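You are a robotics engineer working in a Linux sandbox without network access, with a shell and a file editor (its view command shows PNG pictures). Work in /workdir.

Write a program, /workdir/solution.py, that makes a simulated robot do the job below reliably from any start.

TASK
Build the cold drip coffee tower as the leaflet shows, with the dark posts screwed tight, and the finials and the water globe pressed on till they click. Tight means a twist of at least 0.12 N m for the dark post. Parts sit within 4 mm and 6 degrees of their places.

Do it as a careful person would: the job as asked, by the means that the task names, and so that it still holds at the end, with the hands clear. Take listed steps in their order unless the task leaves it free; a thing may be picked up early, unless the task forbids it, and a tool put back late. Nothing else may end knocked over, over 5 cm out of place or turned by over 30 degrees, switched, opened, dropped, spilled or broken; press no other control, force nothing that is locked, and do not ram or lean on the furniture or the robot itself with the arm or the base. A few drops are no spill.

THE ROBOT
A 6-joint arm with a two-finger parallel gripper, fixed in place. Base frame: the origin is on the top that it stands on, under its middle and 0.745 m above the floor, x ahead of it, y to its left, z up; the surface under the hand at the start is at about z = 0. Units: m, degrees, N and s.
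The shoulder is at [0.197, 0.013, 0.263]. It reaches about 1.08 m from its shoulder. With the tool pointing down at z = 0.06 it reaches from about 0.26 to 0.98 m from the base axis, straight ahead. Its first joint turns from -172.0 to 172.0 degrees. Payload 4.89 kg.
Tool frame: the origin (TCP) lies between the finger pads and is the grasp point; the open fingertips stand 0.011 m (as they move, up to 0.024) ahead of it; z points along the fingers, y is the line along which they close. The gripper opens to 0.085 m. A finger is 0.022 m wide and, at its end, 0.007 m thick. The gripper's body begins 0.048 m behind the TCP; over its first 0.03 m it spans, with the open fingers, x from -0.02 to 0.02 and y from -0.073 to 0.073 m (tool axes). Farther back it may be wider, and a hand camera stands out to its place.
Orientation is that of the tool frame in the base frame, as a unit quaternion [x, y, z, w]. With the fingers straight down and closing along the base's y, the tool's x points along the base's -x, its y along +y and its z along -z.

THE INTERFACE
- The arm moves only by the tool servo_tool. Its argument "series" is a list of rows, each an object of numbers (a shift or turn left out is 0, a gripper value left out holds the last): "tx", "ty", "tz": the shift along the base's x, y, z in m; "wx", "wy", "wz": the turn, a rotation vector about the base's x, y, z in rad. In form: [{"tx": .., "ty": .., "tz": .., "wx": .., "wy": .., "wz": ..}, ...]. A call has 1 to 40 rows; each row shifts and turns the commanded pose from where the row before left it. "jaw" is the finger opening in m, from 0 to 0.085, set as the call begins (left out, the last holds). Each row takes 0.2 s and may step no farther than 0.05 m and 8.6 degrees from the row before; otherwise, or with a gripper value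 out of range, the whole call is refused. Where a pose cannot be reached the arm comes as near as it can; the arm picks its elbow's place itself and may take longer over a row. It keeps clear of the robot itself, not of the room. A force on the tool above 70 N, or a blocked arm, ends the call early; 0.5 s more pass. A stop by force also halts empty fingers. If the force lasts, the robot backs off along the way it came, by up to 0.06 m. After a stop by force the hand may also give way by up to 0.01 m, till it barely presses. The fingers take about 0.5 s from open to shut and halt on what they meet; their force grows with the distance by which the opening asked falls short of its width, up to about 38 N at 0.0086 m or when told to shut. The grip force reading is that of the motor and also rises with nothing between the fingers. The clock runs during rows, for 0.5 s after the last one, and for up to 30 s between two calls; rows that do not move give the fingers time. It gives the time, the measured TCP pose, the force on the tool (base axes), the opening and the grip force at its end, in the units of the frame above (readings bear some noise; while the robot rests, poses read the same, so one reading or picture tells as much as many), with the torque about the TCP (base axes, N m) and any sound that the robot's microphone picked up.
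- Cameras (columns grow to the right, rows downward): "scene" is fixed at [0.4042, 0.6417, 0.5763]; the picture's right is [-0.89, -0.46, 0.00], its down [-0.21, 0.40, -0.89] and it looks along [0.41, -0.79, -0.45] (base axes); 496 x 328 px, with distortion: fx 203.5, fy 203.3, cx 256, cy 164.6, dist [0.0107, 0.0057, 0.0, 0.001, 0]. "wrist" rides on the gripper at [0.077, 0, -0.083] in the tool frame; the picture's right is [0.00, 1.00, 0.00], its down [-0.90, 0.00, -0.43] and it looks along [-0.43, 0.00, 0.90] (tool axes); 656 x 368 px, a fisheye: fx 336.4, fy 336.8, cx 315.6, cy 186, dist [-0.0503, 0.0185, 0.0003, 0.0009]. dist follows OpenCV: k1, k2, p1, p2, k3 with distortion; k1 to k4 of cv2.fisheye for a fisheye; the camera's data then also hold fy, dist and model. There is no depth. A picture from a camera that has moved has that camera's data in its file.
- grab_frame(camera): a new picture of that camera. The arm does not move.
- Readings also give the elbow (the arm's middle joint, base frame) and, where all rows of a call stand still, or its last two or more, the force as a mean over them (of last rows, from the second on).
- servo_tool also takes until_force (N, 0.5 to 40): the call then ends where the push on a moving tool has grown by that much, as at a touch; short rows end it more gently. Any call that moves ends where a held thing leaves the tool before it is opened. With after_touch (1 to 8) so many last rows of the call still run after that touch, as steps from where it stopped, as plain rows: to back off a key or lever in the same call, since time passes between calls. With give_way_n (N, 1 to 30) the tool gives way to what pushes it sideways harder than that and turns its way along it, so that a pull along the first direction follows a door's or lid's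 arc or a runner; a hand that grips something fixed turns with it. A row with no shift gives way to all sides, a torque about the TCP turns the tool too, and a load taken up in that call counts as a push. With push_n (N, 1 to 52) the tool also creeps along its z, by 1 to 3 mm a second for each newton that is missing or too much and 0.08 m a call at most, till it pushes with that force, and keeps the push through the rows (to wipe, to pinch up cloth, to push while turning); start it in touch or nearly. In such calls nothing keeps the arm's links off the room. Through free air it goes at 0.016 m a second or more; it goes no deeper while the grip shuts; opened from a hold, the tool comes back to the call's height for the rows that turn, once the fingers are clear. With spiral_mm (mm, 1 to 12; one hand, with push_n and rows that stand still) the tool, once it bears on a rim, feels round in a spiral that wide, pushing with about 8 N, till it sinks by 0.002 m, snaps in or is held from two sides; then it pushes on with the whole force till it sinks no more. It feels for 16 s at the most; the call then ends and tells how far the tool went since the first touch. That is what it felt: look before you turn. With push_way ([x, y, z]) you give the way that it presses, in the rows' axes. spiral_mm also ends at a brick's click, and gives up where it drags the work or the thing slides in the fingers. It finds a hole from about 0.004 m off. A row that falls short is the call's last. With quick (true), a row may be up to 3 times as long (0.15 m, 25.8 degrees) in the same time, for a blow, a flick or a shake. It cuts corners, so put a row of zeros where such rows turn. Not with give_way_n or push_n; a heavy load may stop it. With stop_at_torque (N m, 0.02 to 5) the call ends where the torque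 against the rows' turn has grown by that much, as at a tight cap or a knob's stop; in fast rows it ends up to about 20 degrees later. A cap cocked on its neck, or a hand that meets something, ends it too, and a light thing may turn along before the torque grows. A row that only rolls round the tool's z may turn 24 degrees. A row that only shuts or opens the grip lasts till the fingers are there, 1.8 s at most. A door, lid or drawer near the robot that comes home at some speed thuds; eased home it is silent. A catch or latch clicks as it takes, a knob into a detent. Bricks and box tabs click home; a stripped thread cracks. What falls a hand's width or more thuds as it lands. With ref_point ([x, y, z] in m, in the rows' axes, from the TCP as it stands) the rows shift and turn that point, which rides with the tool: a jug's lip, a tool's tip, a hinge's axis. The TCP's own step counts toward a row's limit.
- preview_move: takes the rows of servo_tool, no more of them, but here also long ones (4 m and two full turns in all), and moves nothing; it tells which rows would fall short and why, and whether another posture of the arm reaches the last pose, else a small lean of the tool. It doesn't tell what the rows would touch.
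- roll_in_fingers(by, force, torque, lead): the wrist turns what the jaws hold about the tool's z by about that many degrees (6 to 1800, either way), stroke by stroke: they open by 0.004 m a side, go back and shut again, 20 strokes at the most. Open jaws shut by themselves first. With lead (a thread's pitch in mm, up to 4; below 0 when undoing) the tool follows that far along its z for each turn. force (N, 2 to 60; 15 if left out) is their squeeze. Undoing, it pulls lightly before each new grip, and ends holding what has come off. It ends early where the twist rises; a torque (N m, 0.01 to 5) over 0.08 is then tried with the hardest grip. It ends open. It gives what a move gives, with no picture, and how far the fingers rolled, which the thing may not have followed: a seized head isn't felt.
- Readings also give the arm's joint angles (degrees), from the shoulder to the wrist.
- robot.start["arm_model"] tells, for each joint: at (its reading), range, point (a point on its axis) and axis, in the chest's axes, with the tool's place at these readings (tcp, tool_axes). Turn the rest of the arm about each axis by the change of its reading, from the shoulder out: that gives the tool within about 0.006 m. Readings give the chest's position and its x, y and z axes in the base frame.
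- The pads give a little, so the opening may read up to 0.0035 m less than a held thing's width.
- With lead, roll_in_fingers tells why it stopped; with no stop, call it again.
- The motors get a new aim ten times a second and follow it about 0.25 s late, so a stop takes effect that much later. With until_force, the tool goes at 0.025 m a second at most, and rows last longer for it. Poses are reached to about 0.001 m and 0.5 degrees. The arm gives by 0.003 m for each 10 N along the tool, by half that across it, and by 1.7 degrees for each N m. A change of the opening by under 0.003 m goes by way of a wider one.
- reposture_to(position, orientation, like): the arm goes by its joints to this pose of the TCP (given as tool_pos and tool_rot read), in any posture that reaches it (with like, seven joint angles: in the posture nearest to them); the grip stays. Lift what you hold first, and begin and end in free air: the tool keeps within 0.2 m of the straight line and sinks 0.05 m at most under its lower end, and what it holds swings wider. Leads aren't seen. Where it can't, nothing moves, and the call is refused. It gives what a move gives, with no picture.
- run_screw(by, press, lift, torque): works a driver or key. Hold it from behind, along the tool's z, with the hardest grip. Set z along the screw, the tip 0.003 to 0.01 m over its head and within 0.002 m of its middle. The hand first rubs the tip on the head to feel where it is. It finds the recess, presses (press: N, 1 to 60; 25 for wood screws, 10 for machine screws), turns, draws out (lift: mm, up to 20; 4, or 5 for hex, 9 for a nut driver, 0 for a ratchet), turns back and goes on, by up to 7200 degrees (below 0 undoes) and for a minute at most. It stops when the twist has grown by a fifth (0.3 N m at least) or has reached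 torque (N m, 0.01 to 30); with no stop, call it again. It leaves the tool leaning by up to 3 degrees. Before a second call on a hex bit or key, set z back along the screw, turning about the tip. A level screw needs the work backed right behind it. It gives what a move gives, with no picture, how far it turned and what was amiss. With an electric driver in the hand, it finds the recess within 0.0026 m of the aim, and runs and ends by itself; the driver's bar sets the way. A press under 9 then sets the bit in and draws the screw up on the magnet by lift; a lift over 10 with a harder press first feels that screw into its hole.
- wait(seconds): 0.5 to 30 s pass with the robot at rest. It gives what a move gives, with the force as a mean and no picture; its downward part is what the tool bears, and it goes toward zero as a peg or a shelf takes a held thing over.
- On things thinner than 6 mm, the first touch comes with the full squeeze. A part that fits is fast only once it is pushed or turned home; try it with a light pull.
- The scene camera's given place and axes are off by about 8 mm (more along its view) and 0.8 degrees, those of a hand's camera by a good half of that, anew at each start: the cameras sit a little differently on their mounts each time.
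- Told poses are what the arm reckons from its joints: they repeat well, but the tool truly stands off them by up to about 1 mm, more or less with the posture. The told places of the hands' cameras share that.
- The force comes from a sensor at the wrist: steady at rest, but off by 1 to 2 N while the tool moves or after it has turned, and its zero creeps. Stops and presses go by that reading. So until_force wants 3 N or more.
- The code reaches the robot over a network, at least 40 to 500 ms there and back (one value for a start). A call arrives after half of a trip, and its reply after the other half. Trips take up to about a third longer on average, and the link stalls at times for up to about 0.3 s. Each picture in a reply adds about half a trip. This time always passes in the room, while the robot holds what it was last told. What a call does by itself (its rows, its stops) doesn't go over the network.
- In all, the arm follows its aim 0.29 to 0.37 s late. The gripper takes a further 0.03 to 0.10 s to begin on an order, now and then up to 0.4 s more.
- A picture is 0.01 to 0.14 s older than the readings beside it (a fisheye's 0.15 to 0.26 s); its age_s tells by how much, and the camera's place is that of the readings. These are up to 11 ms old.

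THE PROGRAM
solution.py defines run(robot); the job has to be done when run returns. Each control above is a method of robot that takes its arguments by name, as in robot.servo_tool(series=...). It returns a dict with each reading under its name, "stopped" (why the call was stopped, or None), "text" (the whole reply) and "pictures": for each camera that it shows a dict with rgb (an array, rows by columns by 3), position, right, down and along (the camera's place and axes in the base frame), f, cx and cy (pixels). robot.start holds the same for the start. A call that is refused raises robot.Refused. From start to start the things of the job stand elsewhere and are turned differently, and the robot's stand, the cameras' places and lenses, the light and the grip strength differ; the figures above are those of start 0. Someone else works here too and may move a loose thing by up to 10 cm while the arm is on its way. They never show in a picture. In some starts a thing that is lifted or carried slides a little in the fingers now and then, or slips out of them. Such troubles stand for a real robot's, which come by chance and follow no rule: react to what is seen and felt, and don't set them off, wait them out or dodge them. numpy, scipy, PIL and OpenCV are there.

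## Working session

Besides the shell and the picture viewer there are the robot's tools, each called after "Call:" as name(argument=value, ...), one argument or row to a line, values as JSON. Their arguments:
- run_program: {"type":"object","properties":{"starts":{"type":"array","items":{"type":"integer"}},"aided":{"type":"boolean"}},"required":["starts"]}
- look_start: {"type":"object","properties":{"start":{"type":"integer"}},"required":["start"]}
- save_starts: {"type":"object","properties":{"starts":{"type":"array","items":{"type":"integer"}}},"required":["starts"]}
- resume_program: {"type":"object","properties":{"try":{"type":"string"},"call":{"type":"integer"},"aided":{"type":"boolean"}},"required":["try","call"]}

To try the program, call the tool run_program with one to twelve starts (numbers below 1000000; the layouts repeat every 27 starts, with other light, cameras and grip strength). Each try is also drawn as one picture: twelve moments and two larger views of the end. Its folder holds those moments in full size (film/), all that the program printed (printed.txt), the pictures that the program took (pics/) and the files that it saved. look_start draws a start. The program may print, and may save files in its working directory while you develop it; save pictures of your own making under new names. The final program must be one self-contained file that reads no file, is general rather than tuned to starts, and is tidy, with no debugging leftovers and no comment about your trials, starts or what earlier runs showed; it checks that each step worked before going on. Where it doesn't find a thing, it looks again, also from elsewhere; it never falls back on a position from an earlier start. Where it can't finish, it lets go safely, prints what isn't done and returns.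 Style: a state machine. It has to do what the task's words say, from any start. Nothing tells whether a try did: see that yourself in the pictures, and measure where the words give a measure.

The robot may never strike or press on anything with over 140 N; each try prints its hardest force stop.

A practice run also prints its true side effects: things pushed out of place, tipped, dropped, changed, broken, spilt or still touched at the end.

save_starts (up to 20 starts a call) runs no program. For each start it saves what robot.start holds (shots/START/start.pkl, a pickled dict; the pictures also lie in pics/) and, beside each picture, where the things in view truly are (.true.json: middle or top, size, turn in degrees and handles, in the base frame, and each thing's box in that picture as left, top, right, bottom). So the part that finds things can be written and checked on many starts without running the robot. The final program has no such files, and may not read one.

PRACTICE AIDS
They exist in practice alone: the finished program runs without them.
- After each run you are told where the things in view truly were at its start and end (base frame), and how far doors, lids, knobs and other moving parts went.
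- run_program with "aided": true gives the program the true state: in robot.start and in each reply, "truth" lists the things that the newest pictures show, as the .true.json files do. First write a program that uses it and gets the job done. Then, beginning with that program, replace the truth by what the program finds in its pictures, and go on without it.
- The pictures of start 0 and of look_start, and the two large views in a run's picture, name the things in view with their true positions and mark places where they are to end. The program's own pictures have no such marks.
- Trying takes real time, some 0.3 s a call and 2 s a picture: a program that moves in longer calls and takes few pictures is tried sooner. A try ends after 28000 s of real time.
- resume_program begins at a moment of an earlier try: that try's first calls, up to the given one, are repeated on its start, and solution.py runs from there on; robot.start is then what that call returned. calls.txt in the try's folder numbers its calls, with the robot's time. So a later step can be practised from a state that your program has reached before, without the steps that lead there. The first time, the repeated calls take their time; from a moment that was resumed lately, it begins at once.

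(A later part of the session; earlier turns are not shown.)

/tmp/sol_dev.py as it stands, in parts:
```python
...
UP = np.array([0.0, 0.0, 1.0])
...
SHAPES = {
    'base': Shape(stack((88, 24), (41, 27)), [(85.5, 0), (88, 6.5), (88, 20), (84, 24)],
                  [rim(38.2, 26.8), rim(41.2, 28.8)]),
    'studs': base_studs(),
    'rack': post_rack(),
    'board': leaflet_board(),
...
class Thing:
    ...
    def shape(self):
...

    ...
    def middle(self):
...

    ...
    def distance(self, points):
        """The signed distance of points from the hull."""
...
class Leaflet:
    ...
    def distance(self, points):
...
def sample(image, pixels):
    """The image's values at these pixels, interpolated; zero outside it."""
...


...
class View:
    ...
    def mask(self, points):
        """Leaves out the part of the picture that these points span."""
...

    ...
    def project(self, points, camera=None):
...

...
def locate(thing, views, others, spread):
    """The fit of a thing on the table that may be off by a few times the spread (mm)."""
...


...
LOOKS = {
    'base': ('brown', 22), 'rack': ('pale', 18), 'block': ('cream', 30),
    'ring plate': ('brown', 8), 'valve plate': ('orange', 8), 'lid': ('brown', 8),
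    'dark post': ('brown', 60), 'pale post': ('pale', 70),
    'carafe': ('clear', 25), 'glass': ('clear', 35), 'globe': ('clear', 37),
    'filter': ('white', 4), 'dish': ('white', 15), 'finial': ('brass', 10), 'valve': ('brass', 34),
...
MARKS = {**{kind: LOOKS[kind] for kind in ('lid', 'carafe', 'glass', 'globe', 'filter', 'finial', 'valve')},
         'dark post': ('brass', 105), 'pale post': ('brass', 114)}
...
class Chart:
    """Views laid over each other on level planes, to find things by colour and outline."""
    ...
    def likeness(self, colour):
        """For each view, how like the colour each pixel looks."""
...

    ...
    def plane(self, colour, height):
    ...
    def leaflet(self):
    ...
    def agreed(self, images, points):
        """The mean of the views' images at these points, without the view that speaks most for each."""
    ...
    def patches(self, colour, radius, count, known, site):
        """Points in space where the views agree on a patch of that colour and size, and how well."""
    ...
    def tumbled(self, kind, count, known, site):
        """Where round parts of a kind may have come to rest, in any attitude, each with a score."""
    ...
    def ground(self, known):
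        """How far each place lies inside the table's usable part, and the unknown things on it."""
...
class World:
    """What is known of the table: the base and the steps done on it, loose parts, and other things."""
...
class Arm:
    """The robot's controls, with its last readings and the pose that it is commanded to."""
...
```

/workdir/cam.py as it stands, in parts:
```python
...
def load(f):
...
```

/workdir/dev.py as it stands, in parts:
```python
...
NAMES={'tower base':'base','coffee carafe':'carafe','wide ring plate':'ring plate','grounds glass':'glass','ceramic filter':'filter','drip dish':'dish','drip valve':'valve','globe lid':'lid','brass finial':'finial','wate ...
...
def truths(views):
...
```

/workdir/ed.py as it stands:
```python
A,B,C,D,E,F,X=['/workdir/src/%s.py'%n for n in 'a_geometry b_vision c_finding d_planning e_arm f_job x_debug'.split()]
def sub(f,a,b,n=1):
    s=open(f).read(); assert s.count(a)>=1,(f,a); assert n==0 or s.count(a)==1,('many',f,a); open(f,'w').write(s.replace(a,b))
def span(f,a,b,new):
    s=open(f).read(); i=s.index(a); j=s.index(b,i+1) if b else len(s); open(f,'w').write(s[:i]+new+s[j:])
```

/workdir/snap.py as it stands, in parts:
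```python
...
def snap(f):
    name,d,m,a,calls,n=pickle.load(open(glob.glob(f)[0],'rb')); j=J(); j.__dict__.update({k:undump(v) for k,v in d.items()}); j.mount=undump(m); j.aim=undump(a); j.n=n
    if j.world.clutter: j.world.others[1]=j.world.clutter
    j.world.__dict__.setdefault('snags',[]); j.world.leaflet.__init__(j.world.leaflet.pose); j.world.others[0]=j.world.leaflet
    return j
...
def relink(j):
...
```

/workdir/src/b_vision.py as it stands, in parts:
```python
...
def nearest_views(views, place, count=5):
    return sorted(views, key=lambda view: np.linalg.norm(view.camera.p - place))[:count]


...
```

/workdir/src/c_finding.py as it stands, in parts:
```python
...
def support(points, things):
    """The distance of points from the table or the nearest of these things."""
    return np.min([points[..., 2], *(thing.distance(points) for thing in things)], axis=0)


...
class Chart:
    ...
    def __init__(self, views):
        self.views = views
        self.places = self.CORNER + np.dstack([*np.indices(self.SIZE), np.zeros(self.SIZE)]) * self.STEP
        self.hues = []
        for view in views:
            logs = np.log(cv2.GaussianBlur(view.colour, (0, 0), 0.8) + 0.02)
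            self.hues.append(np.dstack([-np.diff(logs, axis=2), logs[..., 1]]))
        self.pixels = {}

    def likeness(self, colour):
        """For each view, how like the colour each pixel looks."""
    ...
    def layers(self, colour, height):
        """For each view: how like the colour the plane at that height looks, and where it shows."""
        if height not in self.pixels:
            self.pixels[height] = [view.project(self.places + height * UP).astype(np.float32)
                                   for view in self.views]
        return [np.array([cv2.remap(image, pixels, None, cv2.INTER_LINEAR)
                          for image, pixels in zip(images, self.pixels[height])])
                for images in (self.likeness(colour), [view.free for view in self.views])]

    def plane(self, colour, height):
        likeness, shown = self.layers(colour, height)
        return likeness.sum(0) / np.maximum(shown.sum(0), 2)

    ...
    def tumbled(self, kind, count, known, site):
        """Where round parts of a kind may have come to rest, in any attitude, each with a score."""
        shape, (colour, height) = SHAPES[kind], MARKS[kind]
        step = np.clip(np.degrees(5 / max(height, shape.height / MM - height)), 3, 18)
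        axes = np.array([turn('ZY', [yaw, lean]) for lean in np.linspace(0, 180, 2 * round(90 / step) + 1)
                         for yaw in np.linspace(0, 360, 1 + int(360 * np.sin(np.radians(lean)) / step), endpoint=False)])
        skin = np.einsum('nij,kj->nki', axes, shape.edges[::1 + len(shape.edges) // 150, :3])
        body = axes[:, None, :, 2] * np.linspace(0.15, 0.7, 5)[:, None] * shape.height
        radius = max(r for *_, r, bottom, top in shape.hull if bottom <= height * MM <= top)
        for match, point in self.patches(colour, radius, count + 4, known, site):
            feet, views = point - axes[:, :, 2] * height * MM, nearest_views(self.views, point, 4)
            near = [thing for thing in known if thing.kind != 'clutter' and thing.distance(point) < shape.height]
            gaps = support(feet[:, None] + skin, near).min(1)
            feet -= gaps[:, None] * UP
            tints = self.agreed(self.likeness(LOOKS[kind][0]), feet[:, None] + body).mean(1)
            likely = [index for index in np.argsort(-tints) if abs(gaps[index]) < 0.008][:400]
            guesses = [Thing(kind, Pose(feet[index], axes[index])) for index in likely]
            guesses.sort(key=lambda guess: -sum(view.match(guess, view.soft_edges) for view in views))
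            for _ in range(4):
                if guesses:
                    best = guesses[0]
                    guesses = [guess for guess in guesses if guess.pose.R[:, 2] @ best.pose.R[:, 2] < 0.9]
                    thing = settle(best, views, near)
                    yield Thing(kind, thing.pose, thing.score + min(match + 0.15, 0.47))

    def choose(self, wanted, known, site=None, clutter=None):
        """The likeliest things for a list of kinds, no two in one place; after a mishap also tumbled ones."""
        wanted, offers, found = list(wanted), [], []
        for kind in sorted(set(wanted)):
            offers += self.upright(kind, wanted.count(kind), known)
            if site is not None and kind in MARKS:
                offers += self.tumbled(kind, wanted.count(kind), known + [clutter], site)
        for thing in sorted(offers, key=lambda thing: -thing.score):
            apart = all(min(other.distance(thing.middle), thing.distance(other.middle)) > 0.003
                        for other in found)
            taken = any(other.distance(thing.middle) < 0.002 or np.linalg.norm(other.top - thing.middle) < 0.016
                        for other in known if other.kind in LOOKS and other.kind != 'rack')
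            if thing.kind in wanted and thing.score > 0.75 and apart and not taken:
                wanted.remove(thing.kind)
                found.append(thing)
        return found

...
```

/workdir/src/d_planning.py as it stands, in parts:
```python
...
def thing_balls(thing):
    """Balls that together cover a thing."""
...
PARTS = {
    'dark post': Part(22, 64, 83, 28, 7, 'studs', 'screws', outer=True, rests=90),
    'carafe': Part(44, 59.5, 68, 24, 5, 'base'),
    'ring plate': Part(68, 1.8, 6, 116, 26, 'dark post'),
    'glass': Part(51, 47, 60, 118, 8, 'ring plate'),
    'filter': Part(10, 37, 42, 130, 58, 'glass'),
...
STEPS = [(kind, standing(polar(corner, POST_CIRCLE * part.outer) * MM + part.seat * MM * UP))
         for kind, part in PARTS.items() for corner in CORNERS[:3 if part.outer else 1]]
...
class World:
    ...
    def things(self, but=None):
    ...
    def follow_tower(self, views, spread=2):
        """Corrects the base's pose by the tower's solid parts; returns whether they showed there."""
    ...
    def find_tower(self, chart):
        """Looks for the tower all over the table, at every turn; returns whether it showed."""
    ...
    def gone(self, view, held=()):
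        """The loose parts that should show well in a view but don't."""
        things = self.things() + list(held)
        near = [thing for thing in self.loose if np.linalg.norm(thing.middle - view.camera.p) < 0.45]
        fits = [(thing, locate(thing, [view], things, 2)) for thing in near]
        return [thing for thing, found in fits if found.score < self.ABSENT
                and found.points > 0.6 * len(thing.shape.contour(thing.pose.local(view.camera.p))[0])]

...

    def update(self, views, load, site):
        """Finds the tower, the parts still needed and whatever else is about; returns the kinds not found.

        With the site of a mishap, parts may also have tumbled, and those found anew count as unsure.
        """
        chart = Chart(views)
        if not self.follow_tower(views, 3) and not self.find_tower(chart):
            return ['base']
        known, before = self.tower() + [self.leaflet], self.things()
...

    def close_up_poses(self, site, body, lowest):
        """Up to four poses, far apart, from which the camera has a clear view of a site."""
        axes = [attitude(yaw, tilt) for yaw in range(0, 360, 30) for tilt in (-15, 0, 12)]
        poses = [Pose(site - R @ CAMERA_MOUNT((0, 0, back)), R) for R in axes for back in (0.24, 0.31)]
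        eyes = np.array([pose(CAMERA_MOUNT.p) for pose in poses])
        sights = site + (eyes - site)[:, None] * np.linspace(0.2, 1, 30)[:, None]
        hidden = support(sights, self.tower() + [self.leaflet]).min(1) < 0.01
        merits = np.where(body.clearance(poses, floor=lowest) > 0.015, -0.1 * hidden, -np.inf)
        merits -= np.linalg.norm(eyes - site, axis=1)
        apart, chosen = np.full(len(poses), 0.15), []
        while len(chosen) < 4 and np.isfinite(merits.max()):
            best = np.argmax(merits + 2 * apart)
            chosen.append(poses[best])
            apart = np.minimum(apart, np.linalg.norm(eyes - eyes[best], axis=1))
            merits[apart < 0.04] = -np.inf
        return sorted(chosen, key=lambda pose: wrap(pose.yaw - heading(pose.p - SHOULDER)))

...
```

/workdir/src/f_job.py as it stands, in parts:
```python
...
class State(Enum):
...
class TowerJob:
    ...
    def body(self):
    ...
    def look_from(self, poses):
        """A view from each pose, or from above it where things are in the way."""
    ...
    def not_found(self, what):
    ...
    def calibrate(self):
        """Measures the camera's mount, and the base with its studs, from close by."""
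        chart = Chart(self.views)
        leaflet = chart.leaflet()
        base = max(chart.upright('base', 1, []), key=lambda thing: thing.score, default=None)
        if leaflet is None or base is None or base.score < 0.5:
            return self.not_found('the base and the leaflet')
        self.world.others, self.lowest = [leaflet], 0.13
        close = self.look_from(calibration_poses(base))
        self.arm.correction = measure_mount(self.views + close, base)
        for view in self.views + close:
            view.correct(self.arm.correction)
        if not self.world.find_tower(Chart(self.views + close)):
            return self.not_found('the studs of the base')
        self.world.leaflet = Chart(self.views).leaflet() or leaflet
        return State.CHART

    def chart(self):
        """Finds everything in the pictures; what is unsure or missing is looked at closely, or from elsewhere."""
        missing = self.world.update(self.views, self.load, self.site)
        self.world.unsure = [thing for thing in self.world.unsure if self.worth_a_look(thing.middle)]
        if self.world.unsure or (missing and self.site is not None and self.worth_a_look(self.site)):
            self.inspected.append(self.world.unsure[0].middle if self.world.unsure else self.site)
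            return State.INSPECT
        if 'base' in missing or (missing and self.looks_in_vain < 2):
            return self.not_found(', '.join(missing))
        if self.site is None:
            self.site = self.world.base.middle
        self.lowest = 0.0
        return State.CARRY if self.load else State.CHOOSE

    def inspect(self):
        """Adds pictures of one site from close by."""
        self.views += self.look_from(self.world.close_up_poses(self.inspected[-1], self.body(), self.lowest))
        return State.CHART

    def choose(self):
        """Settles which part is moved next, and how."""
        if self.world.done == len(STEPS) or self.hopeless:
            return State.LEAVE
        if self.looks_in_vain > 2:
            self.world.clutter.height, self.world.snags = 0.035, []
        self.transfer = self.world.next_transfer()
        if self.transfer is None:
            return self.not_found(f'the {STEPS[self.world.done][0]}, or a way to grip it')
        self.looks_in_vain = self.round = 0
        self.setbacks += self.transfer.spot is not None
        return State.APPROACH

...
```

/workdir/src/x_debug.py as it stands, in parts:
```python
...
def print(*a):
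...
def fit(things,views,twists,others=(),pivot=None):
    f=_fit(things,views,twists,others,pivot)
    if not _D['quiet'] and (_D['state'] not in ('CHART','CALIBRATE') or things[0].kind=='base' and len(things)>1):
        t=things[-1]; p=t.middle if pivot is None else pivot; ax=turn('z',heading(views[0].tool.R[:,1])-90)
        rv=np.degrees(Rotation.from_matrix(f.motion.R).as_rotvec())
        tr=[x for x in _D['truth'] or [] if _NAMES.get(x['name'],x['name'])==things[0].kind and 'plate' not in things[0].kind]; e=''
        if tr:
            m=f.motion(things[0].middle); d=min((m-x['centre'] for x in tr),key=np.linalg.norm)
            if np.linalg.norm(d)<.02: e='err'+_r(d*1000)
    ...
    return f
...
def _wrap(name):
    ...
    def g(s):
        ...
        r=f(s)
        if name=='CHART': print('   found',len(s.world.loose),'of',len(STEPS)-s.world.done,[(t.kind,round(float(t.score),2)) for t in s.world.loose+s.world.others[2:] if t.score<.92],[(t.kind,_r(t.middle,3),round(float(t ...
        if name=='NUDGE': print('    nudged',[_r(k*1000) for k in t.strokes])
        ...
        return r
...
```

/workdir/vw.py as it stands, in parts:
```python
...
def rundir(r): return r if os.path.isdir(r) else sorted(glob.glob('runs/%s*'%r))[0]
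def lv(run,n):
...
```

View /workdir/pics/m1.png

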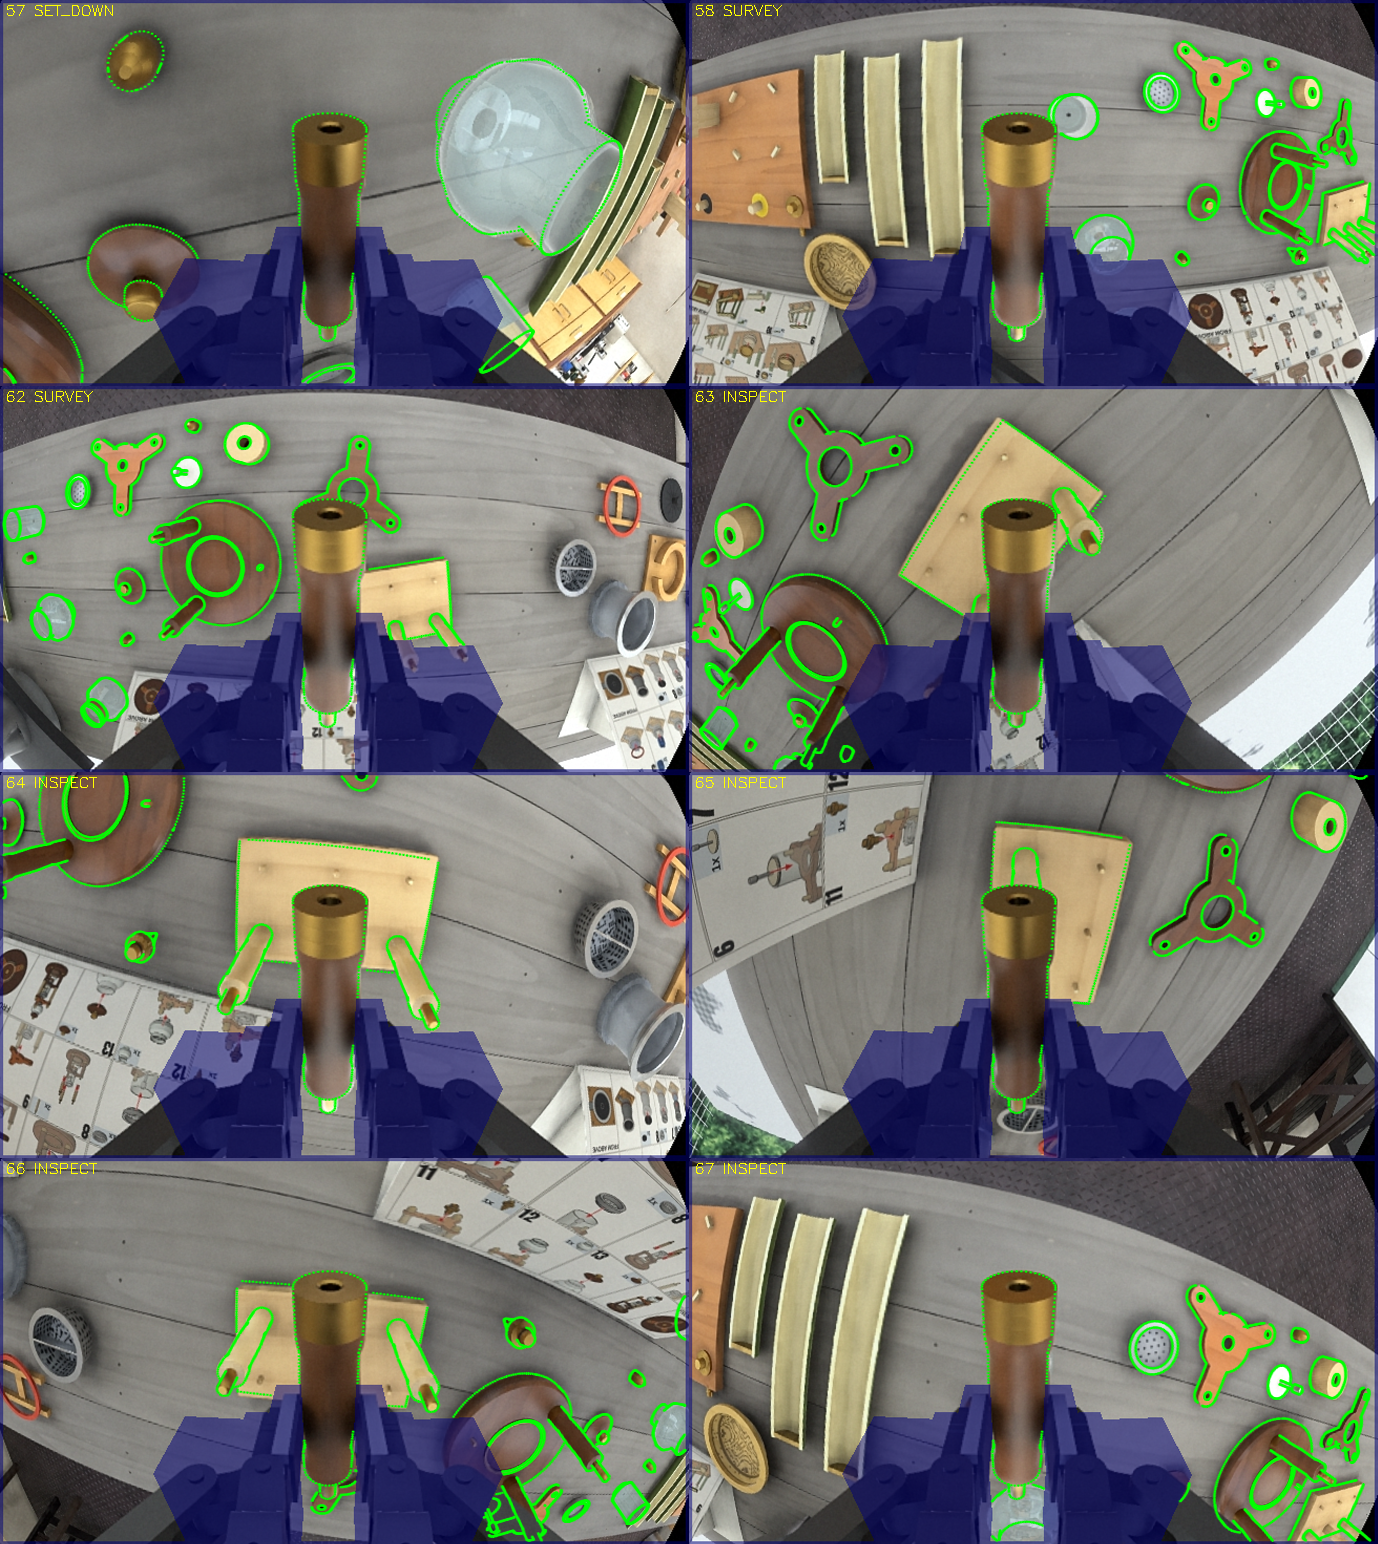

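```bash
cd /workdir; python - <<'E'
from ed import *
sub(B,'''    return sorted(views, key=lambda view: np.linalg.norm(view.camera.p - place))[:count]
''','''    """The views that show a place from closest by."""
    return sorted(views, key=lambda view: np.linalg.norm(view.camera.p - place)
                  - sample(view.free, view.project(place)))[:count]
''')
sub(C,'''    return np.min([points[..., 2], *(thing.distance(points) for thing in things)], axis=0)
''','''    return np.concatenate([np.min([batch[..., 2], *(thing.distance(batch) for thing in things)], axis=0)
                           for batch in np.array_split(points, 1 + points.size // 60000)])
''')
sub(C,'''        self.pixels = {}

''','''
''')
span(C,'        if height not in self.pixels:','    def plane(','''        pixels = [view.project(self.places + height * UP).astype(np.float32) for view in self.views]
        return [np.array([cv2.remap(image, at, None, cv2.INTER_LINEAR) for image, at in zip(images, pixels)])
                for images in (self.likeness(colour), [view.free for view in self.views])]

''')
sub(C,'''        for match, point in self.patches(colour, radius, count + 4, known, site):
''','''        likeness = self.likeness(LOOKS[kind][0])
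        for match, point in self.patches(colour, radius, count + 4, known, site):
''')
sub(C,"self.agreed(self.likeness(LOOKS[kind][0]), feet","self.agreed(likeness, feet")
sub(C,'''                    yield Thing(kind, thing.pose, thing.score + min(match + 0.15, 0.47))
''','''                    unlikely = shape.clear and thing.pose.lean > 150
                    yield Thing(kind, thing.pose, thing.score + min(match + 0.15, 0.47) - 0.15 * unlikely)
''')
sub(C,'''    def choose(self, wanted, known, site=None, clutter=None):
        """The likeliest things for a list of kinds, no two in one place; after a mishap also tumbled ones."""
        wanted, offers, found = list(wanted), [], []
''','''    def choose(self, wanted, known, doubted, site, clutter):
        """The likeliest things for a list of kinds, no two in one place.

        Doubted things may be where they were thought to be; after a mishap, parts may have tumbled.
        """
        wanted, offers, found = list(wanted), [], []
        for thing in doubted:
            again = locate(thing, self.views, known, 2)
            offers.append(Thing(thing.kind, again.motion @ thing.pose, again.score + 0.3))
''')
sub(D,'''        near = [thing for thing in self.loose if np.linalg.norm(thing.middle - view.camera.p) < 0.45]
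''','''        ways = [(thing, view.camera.p - thing.middle) for thing in self.loose]
        near = [thing for thing, way in ways if np.linalg.norm(way) < min(0.45, 2 * way[2])]
''')
span(D,'    def update(self, views','    def close_up_poses','''    def review(self, views):
        """Follows what still shows, and makes the other parts unsure; returns whether the tower was found."""
        if not self.follow_tower(views, 3) and not self.find_tower(Chart(views)):
            return False
        for thing in self.loose:
            again = locate(thing, views, self.things(), 2)
            if again.score > self.ABSENT + 0.08 or not again.points:
                thing.pose = again.motion @ thing.pose
            else:
                self.unsure.append(thing)
        self.unsure = [thing for thing in self.loose if thing in self.unsure]
        return True

    def missing(self, load):
        """The kinds of the things that are still needed, but aren't known."""
        kinds = [kind for kind, _ in STEPS[self.done:]] + ['rack']
        for thing in self.loose + self.others + [load] * bool(load):
            if thing.kind in kinds:
                kinds.remove(thing.kind)
        return kinds

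    def search(self, views, doubted, load, site):
        """Looks for the doubted parts anew, for all that is missing, and for whatever else is about.

        With the site of a mishap, parts may also have tumbled, and those found anew count as unsure.
        As a load may hide a doubted part, none is given up while there is one.
        """
        chart = Chart(views)
        self.loose = [thing for thing in self.loose if thing not in doubted]
        self.others = [thing for thing in self.others if thing is not self.clutter]
        wanted = self.missing(load) + ['block'] * all(thing.kind != 'block' for thing in self.others)
        large = [kind for kind in wanted if SHAPES[kind].symmetry or kind == 'block']
        for kinds in (large, [kind for kind in wanted if kind not in large]):
            for thing in chart.choose(kinds, self.things(), doubted, site, self.first_clutter):
                (self.loose if thing.kind in PARTS else self.others).append(thing)
                self.unsure += [thing] * (site is not None and thing.kind in MARKS)
        for thing in doubted if load else ():
            self.loose += [thing] * (thing.kind in self.missing(load))
        self.unsure = [thing for thing in self.loose if thing in self.unsure]
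        self.ground, self.clutter = chart.ground(self.things())
        self.others.append(self.clutter)
        if site is None:
            self.first_clutter = self.clutter

''')
sub(F,'''        self.world.leaflet = Chart(self.views).leaflet() or leaflet
''','''        self.world.leaflet = Chart(self.views).leaflet() or leaflet
        self.world.others = [self.world.leaflet]
''')
span(F,'    def chart(self):','    def choose(self):','''    def chart(self):
        """Finds everything in the survey's pictures."""
        if not self.world.review(self.views):
            return self.not_found('the base')
        self.world.search(self.views, self.world.unsure[:], self.load, self.site)
        if self.load:
            self.lowest = 0.0
            return State.CARRY
        return State.INSPECT

    def inspect(self):
        """Looks closely at what is unsure, and for what is missing; failing that, from elsewhere."""
        missing = self.world.missing(None)
        sites = [thing.middle for thing in self.world.unsure] + [self.site] * bool(missing and self.site is not None)
        site = next(filter(self.worth_a_look, sites), None)
        if site is not None:
            self.inspected.append(site)
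            views = self.look_from(self.world.close_up_poses(site, self.body(), self.lowest))
            doubted = [thing for thing in self.world.unsure if np.linalg.norm(thing.middle - site) < 0.09]
            self.world.search(self.views + views, doubted, None, self.site)
            return State.INSPECT
        self.world.unsure = []
        if missing and self.looks_in_vain < 2:
            return self.not_found(', '.join(missing))
        if self.site is None:
            self.site = self.world.base.middle
        self.lowest = 0.0
        return State.CHOOSE

''')
sub(F,'''            return State.LEAVE
        if self.looks_in_vain > 2:
''','''            return State.LEAVE
        if self.world.unsure:
            return State.SURVEY
        if self.looks_in_vain > 2:
''')
sub(X,"if name=='CHART': print(","if name=='CHART' or name=='INSPECT' and r is State.INSPECT: print(")
sub(X,"s.world.loose+s.world.others[2:] if t.score<.92]","s.world.loose+s.world.others if getattr(t,'score',1)<.92]")
sub(X,"if t.lying or t.score!=1 and s.inspected]","if t.lying or t in s.world.unsure]")
sub(X,"not in ('CHART','CALIBRATE') or","not in ('CHART','CALIBRATE','INSPECT') or")
sub(X,"    if j.world.clutter: j.world.others[1]=j.world.clutter\n","""    w=j.world; w.others=[w.clutter if t.kind=='clutter' else t for t in w.others]
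    w.unsure=[t for t in w.loose if any(t.kind==u.kind and np.allclose(t.pose.p,u.pose.p) for u in w.unsure)]
""")
sub('snap.py',"    if j.world.clutter: j.world.others[1]=j.world.clutter\n","    j.world.others=[j.world.clutter if t.kind=='clutter' else t for t in j.world.others]\n")
sub('snap.py',"j.world.others[0]=j.world.leaflet","j.world.others[:1]=[j.world.leaflet]")
E
grep -n "score" src/d_planning.py src/f_job.py | head -30
cat > t39.py <<'E'
# replays the re-surveys of a run: t39.py 026_start8 [first call]
from snap import *
from vw import lv,rundir
import resource,re,os
def desc(w,V):
    T=truths([type('v',(),{'truth':v.d['truth']}) for v in V]) if False else None
    tr=[x for v in V for x in v.d['truth'] or []]
    o=[]
    for t in w.loose:
        if t in w.unsure or t.lying:
            e=[np.linalg.norm(t.middle-x['centre']) for x in tr if NAMES.get(x['name'],x['name'])==t.kind]
            o.append('%s%s %s L%.0f s%.2f e%s'%('?' if t in w.unsure else '',t.kind,t.middle.round(3),t.pose.lean,t.score,'%.0f'%(min(e)*1000) if e else '-'))
    return o
for run in sys.argv[1:]:
    d=rundir(run); metas=[]
    for f in sorted(glob.glob(d+'/v*.pkl')):
        x=pickle.load(open(f,'rb')); metas.append((int(f[-7:-4]),x['state'],x['calls']))
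    snaps=sorted((int(os.path.basename(f)[1:5]),f) for f in glob.glob(d+'/s*.pkl'))
    surveys=[(c,f) for c,f in snaps if 'SURVEY' in f and c>0]
    for c,f in surveys:
        j=relink(snap(f)); w=j.world
        if w.clutter is None: continue
        end=min([k for k,g in snaps if k>c and 'INSPECT' not in g]+[99999])
        V=[lv(d,n) for n,s,k in metas if s=='SURVEY' and c<k<=end]
        def msk(V):
            for v in V:
                if v.load: v.mask(thing_balls(v.load)[:,:3])
            return V
        t=time.process_time(); ok=w.review(msk(V)); dbt=[t.kind for t in w.unsure]; w.search(V,w.unsure[:],j.load,j.site)
        print(run,'survey',c,len(V),'load',j.load and j.load.kind,'doubted',dbt,'missing',w.missing(j.load),desc(w,V),'%.0fs'%(time.process_time()-t),flush=True)
        ins=[(k,g) for k,g in snaps if c<k<end and 'INSPECT' in g]
        for (k,g),k2 in zip(ins,[k for k,_ in ins[1:]]+[end]):
            if j.load: break
            site=snap(g).inspected[-1]; W=[lv(d,n) for n,s,q in metas if s=='INSPECT' and k<q<=k2]
            dbt=[t for t in w.unsure if np.linalg.norm(t.middle-site)<.09]; t=time.process_time()
            if not dbt and not w.missing(None): continue
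            w.search(V+W,dbt,None,j.site)
            print('     inspect',k,site.round(2),'missing',w.missing(None),desc(w,V+W),'%.0fs'%(time.process_time()-t),flush=True)
print('MB',resource.getrusage(0).ru_maxrss/1e3)
E
(python t39.py 026_start8 > /tmp/a.txt 2>&1 &) ; sleep 2; timeout 560 python t39.py 026_start23 026_start4 026_start26 > /tmp/b.txt 2>&1; cat /tmp/a.txt /tmp/b.txt
```

```text
src/d_planning.py:364:        if found.score > 0.35:
src/d_planning.py:366:        return found.score > 0.35
src/d_planning.py:381:        base = max(chart.upright('base', 1, []), key=lambda thing: thing.score, default=None)
src/d_planning.py:382:        if base is None or base.score < 0.55:
src/d_planning.py:390:            trials.append((found.score, found.motion @ self.base.pose))
src/d_planning.py:391:        score, self.base.pose = max(trials, key=lambda trial: trial[0])
src/d_planning.py:392:        return score > 0.3
src/d_planning.py:400:        return [thing for thing, found in fits if found.score < self.ABSENT
src/d_planning.py:408:        return found.score > self.ABSENT
src/d_planning.py:416:            if again.score > self.ABSENT + 0.08 or not again.points:
src/f_job.py:134:        found = far if far.score > near.score + 0.15 else near
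src/f_job.py:135:        if found.score < (PARTS[thing.kind].shows if self.may_doubt else Part.shows):
src/f_job.py:177:        base = max(chart.upright('base', 1, []), key=lambda thing: thing.score, default=None)
src/f_job.py:178:        if leaflet is None or base is None or base.score < 0.5:
src/f_job.py:278:                            for guess in guesses), key=lambda trial: trial[0].score)
src/f_job.py:279:        if abs(self.arm.width - grasp.width) > 0.004 or found.score < World.ABSENT:
026_start8 survey 122 5 load None doubted ['pale post', 'pale post'] missing [] ['?dark post [ 0.791 -0.377  0.031] L90 s1.12 e2', '?pale post [ 0.768 -0.402  0.083] L10 s1.07 e2', '?pale post [ 0.798 -0.346  0.049] L110 s0.90 e73'] 26s
     inspect 138 [ 0.79 -0.38  0.03] missing [] ['?pale post [ 0.718 -0.36   0.082] L10 s1.13 e1', '?pale post [ 0.768 -0.403  0.082] L9 s1.08 e1', '?dark post [ 0.791 -0.378  0.031] L90 s1.07 e1'] 30s
     inspect 150 [ 0.72 -0.36  0.08] missing [] ['?dark post [ 0.791 -0.378  0.031] L90 s1.07 e1', '?pale post [ 0.768 -0.404  0.082] L9 s1.13 e1', '?pale post [ 0.718 -0.361  0.082] L10 s1.09 e1'] 17s
     inspect 164 [ 0.77 -0.4   0.08] missing [] ['?pale post [ 0.718 -0.36   0.082] L10 s1.17 e1', '?pale post [ 0.768 -0.403  0.082] L9 s1.11 e1', '?dark post [ 0.791 -0.378  0.031] L90 s1.08 e1'] 28s
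     inspect 177 [ 0.85 -0.39  0.  ] missing [] ['?pale post [ 0.718 -0.36   0.082] L10 s1.17 e1', '?pale post [ 0.768 -0.403  0.082] L9 s1.11 e1', '?dark post [ 0.791 -0.378  0.031] L90 s1.18 e1'] 16s
026_start8 survey 194 5 load None doubted [] missing [] ['dark post [ 0.791 -0.378  0.031] L90 s1.00 e1', 'pale post [ 0.718 -0.361  0.082] L10 s1.00 e1', 'pale post [ 0.768 -0.403  0.082] L9 s1.00 e1', '?carafe [ 0.3   -0.156  0.041] L0 s1.23 e1'] 9s
     inspect 209 [ 0.3  -0.16  0.04] missing [] ['dark post [ 0.791 -0.378  0.031] L90 s1.00 e1', 'pale post [ 0.718 -0.361  0.082] L10 s1.00 e1', 'pale post [ 0.768 -0.403  0.082] L9 s1.00 e1', '?carafe [ 0.3   -0.156  0.041] L0 s1.16 e1'] 6s
026_start8 survey 239 5 load dark post doubted ['glass', 'pale post', 'pale post'] missing [] ['?pale post [ 0.777 -0.398  0.082] L0 s1.20 e1', '?pale post [ 0.728 -0.364  0.082] L0 s1.15 e1', '?glass [0.454 0.167 0.035] L0 s1.11 e2'] 17s
026_start8 survey 299 5 load dark post doubted ['pale post'] missing ['pale post'] ['?glass [0.455 0.167 0.035] L0 s1.28 e2', '?carafe [ 0.3   -0.156  0.041] L0 s1.24 e1', '?pale post [ 0.825 -0.433  0.082] L0 s1.00 e1'] 20s
026_start8 survey 367 5 load dark post doubted [] missing [] ['?glass [0.454 0.167 0.035] L0 s1.30 e2', '?carafe [ 0.3   -0.155  0.041] L0 s1.23 e2'] 10s
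026_start8 survey 487 5 load None doubted ['pale post', 'pale post'] missing [] ['?carafe [ 0.3   -0.156  0.041] L0 s1.24 e1', '?glass [0.457 0.17  0.035] L180 s0.99 e5', '?pale post [ 0.825 -0.433  0.082] L0 s0.97 e1', '?pale post [ 0.776 -0.399  0.082] L0 s0.94 e1'] 28s
     inspect 503 [ 0.3  -0.16  0.04] missing [] ['?glass [0.457 0.17  0.035] L180 s0.99 e5', '?pale post [ 0.825 -0.433  0.082] L0 s0.97 e1', '?pale post [ 0.776 -0.399  0.082] L0 s0.94 e1', '?carafe [ 0.301 -0.156  0.041] L0 s1.14 e1'] 7s
     inspect 515 [ 0.82 -0.43  0.08] missing [] ['?glass [0.457 0.17  0.035] L180 s0.99 e5', '?carafe [ 0.301 -0.156  0.041] L0 s1.14 e1', '?pale post [ 0.825 -0.433  0.082] L0 s1.12 e1', '?pale post [ 0.777 -0.399  0.082] L0 s1.04 e0'] 15s
026_start23 survey 32 5 load None doubted [] missing [] [] 2s
026_start23 survey 342 5 load None doubted ['pale post', 'pale post'] missing [] ['?dark post [ 0.725 -0.382  0.031] L90 s1.08 e1', '?pale post [ 0.657 -0.355  0.081] L10 s1.07 e2', '?pale post [ 0.744 -0.328  0.031] L90 s1.01 e103'] 27s
     inspect 358 [ 0.73 -0.38  0.03] missing [] ['?pale post [ 0.698 -0.405  0.082] L9 s1.07 e2', '?pale post [ 0.656 -0.355  0.081] L10 s1.05 e2', '?dark post [ 0.724 -0.383  0.031] L90 s0.87 e1'] 32s
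     inspect 370 [ 0.66 -0.36  0.08] missing [] ['?dark post [ 0.724 -0.383  0.031] L90 s0.87 e1', '?pale post [ 0.699 -0.406  0.082] L9 s1.19 e2', '?pale post [ 0.656 -0.355  0.082] L10 s1.10 e1'] 19s
     inspect 383 [ 0.7  -0.41  0.08] missing [] ['?pale post [ 0.699 -0.406  0.082] L9 s1.15 e1', '?pale post [ 0.656 -0.355  0.082] L10 s1.10 e1', '?dark post [ 0.724 -0.383  0.031] L90 s1.08 e1'] 32s
026_start4 survey 36 5 load None doubted ['finial'] missing [] ['?finial [0.604 0.07  0.012] L0 s1.39 e1'] 6s
     inspect 52 [0.6  0.07 0.01] missing [] ['?finial [0.604 0.07  0.012] L0 s1.39 e1'] 6s
026_start4 survey 110 5 load None doubted [] missing [] ['?dark post [ 0.813 -0.319  0.079] L0 s1.20 e1'] 14s
     inspect 126 [ 0.81 -0.32  0.08] missing [] ['?dark post [ 0.813 -0.319  0.079] L0 s1.22 e1'] 16s
026_start4 survey 176 5 load None doubted ['valve plate'] missing [] [] 3s
026_start4 survey 310 5 load None doubted [] missing [] ['?filter [0.414 0.172 0.024] L0 s1.28 e1'] 4s
     inspect 326 [0.41 0.17 0.02] missing [] ['?filter [0.415 0.171 0.024] L0 s1.35 e1'] 7s
026_start4 survey 530 5 load None doubted [] missing [] ['?finial [0.657 0.065 0.009] L90 s1.31 e1'] 5s
     inspect 546 [0.66 0.07 0.01] missing [] ['?finial [0.657 0.065 0.009] L90 s1.36 e1'] 6s
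026_start4 survey 657 5 load None doubted [] missing [] ['?valve [ 0.73  -0.005  0.011] L68 s1.09 e1'] 5s
     inspect 673 [ 0.73 -0.01  0.01] missing [] ['?valve [ 0.73  -0.006  0.011] L68 s1.18 e1'] 7s
026_start4 survey 755 5 load None doubted [] missing [] ['?lid [0.526 0.107 0.016] L0 s1.23 e2'] 4s
     inspect 771 [0.53 0.11 0.02] missing [] ['?lid [0.526 0.107 0.016] L0 s1.27 e1'] 5s
026_start26 survey 32 5 load None doubted [] missing [] [] 2s
026_start26 survey 424 5 load None doubted [] missing [] ['?finial [ 0.341 -0.041  0.009] L90 s1.18 e1'] 5s
     inspect 440 [ 0.34 -0.04  0.01] missing [] ['?finial [ 0.341 -0.04   0.009] L90 s1.32 e1'] 6s
026_start26 survey 513 5 load None doubted ['globe'] missing [] ['finial [ 0.341 -0.041  0.009] L90 s1.32 e1', '?globe [ 0.233 -0.171  0.04 ] L0 s1.12 e-'] 3s
     inspect 529 [ 0.23 -0.17  0.04] missing [] ['finial [ 0.341 -0.041  0.009] L90 s1.32 e1', '?globe [ 0.233 -0.171  0.04 ] L0 s1.21 e-'] 5s
026_start26 survey 589 5 load None doubted [] missing [] ['?valve [ 0.906 -0.134  0.026] L0 s1.21 e2'] 5s
     inspect 605 [ 0.91 -0.13  0.03] missing [] ['?valve [ 0.906 -0.135  0.026] L0 s1.30 e2'] 6s
MB 415.068
```

```bash
cd /workdir
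tail -22 /tmp/a.txt | cut -c1-330; sed -n '/step 0 valve plate/,/SURVEY call 176/p' runs/026_start4/log.txt | tail -16 | cut -c1-200
```

```text
026_start8 survey 122 5 load None doubted ['pale post', 'pale post'] missing [] ['?dark post [ 0.791 -0.377  0.031] L90 s1.12 e2', '?pale post [ 0.768 -0.402  0.083] L10 s1.07 e2', '?pale post [ 0.798 -0.346  0.049] L110 s0.90 e73'] 26s
     inspect 138 [ 0.79 -0.38  0.03] missing [] ['?pale post [ 0.718 -0.36   0.082] L10 s1.13 e1', '?pale post [ 0.768 -0.403  0.082] L9 s1.08 e1', '?dark post [ 0.791 -0.378  0.031] L90 s1.07 e1'] 30s
     inspect 150 [ 0.72 -0.36  0.08] missing [] ['?dark post [ 0.791 -0.378  0.031] L90 s1.07 e1', '?pale post [ 0.768 -0.404  0.082] L9 s1.13 e1', '?pale post [ 0.718 -0.361  0.082] L10 s1.09 e1'] 17s
     inspect 164 [ 0.77 -0.4   0.08] missing [] ['?pale post [ 0.718 -0.36   0.082] L10 s1.17 e1', '?pale post [ 0.768 -0.403  0.082] L9 s1.11 e1', '?dark post [ 0.791 -0.378  0.031] L90 s1.08 e1'] 28s
     inspect 177 [ 0.85 -0.39  0.  ] missing [] ['?pale post [ 0.718 -0.36   0.082] L10 s1.17 e1', '?pale post [ 0.768 -0.403  0.082] L9 s1.11 e1', '?dark post [ 0.791 -0.378  0.031] L90 s1.18 e1'] 16s
026_start8 survey 194 5 load None doubted [] missing [] ['dark post [ 0.791 -0.378  0.031] L90 s1.00 e1', 'pale post [ 0.718 -0.361  0.082] L10 s1.00 e1', 'pale post [ 0.768 -0.403  0.082] L9 s1.00 e1', '?carafe [ 0.3   -0.156  0.041] L0 s1.23 e1'] 9s
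     inspect 209 [ 0.3  -0.16  0.04] missing [] ['dark post [ 0.791 -0.378  0.031] L90 s1.00 e1', 'pale post [ 0.718 -0.361  0.082] L10 s1.00 e1', 'pale post [ 0.768 -0.403  0.082] L9 s1.00 e1', '?carafe [ 0.3   -0.156  0.041] L0 s1.16 e1'] 6s
026_start8 survey 239 5 load dark post doubted ['glass', 'pale post', 'pale post'] missing [] ['?pale post [ 0.777 -0.398  0.082] L0 s1.20 e1', '?pale post [ 0.728 -0.364  0.082] L0 s1.15 e1', '?glass [0.454 0.167 0.035] L0 s1.11 e2'] 17s
026_start8 survey 299 5 load dark post doubted ['pale post'] missing ['pale post'] ['?glass [0.455 0.167 0.035] L0 s1.28 e2', '?carafe [ 0.3   -0.156  0.041] L0 s1.24 e1', '?pale post [ 0.825 -0.433  0.082] L0 s1.00 e1'] 20s
026_start8 survey 367 5 load dark post doubted [] missing [] ['?glass [0.454 0.167 0.035] L0 s1.30 e2', '?carafe [ 0.3   -0.155  0.041] L0 s1.23 e2'] 10s
026_start8 survey 487 5 load None doubted ['pale post', 'pale post'] missing [] ['?carafe [ 0.3   -0.156  0.041] L0 s1.24 e1', '?glass [0.457 0.17  0.035] L180 s0.99 e5', '?pale post [ 0.825 -0.433  0.082] L0 s0.97 e1', '?pale post [ 0.776 -0.399  0.082] L0 s0.94 e1'] 28s
     inspect 503 [ 0.3  -0.16  0.04] missing [] ['?glass [0.457 0.17  0.035] L180 s0.99 e5', '?pale post [ 0.825 -0.433  0.082] L0 s0.97 e1', '?pale post [ 0.776 -0.399  0.082] L0 s0.94 e1', '?carafe [ 0.301 -0.156  0.041] L0 s1.14 e1'] 7s
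     inspect 515 [ 0.82 -0.43  0.08] missing [] ['?glass [0.457 0.17  0.035] L180 s0.99 e5', '?carafe [ 0.301 -0.156  0.041] L0 s1.14 e1', '?pale post [ 0.825 -0.433  0.082] L0 s1.12 e1', '?pale post [ 0.777 -0.399  0.082] L0 s1.04 e0'] 15s
     inspect 528 [0.45 0.17 0.04] missing [] ['?carafe [ 0.301 -0.156  0.041] L0 s1.14 e1', '?pale post [ 0.825 -0.433  0.082] L0 s1.12 e1', '?pale post [ 0.777 -0.399  0.082] L0 s1.04 e0', '?glass [0.455 0.166 0.035] L0 s0.99 e1'] 6s
026_start8 survey 557 5 load None doubted [] missing [] ['?carafe [ 0.303 -0.157  0.041] L0 s1.21 e1'] 7s
     inspect 573 [ 0.3  -0.16  0.04] missing [] ['?carafe [ 0.303 -0.158  0.041] L0 s1.07 e1'] 5s
026_start8 survey 673 5 load None doubted [] missing [] ['?filter [0.739 0.005 0.024] L0 s1.30 e2'] 8s
     inspect 689 [0.74 0.   0.02] missing [] ['?filter [0.739 0.004 0.024] L0 s1.34 e1'] 8s
026_start8 survey 914 5 load None doubted [] missing [] ['?finial [ 0.794 -0.007  0.009] L90 s1.31 e1'] 4s
     inspect 930 [ 0.79 -0.01  0.01] missing [] ['?finial [ 0.794 -0.007  0.009] L90 s1.35 e1'] 5s
MB 417.988
```

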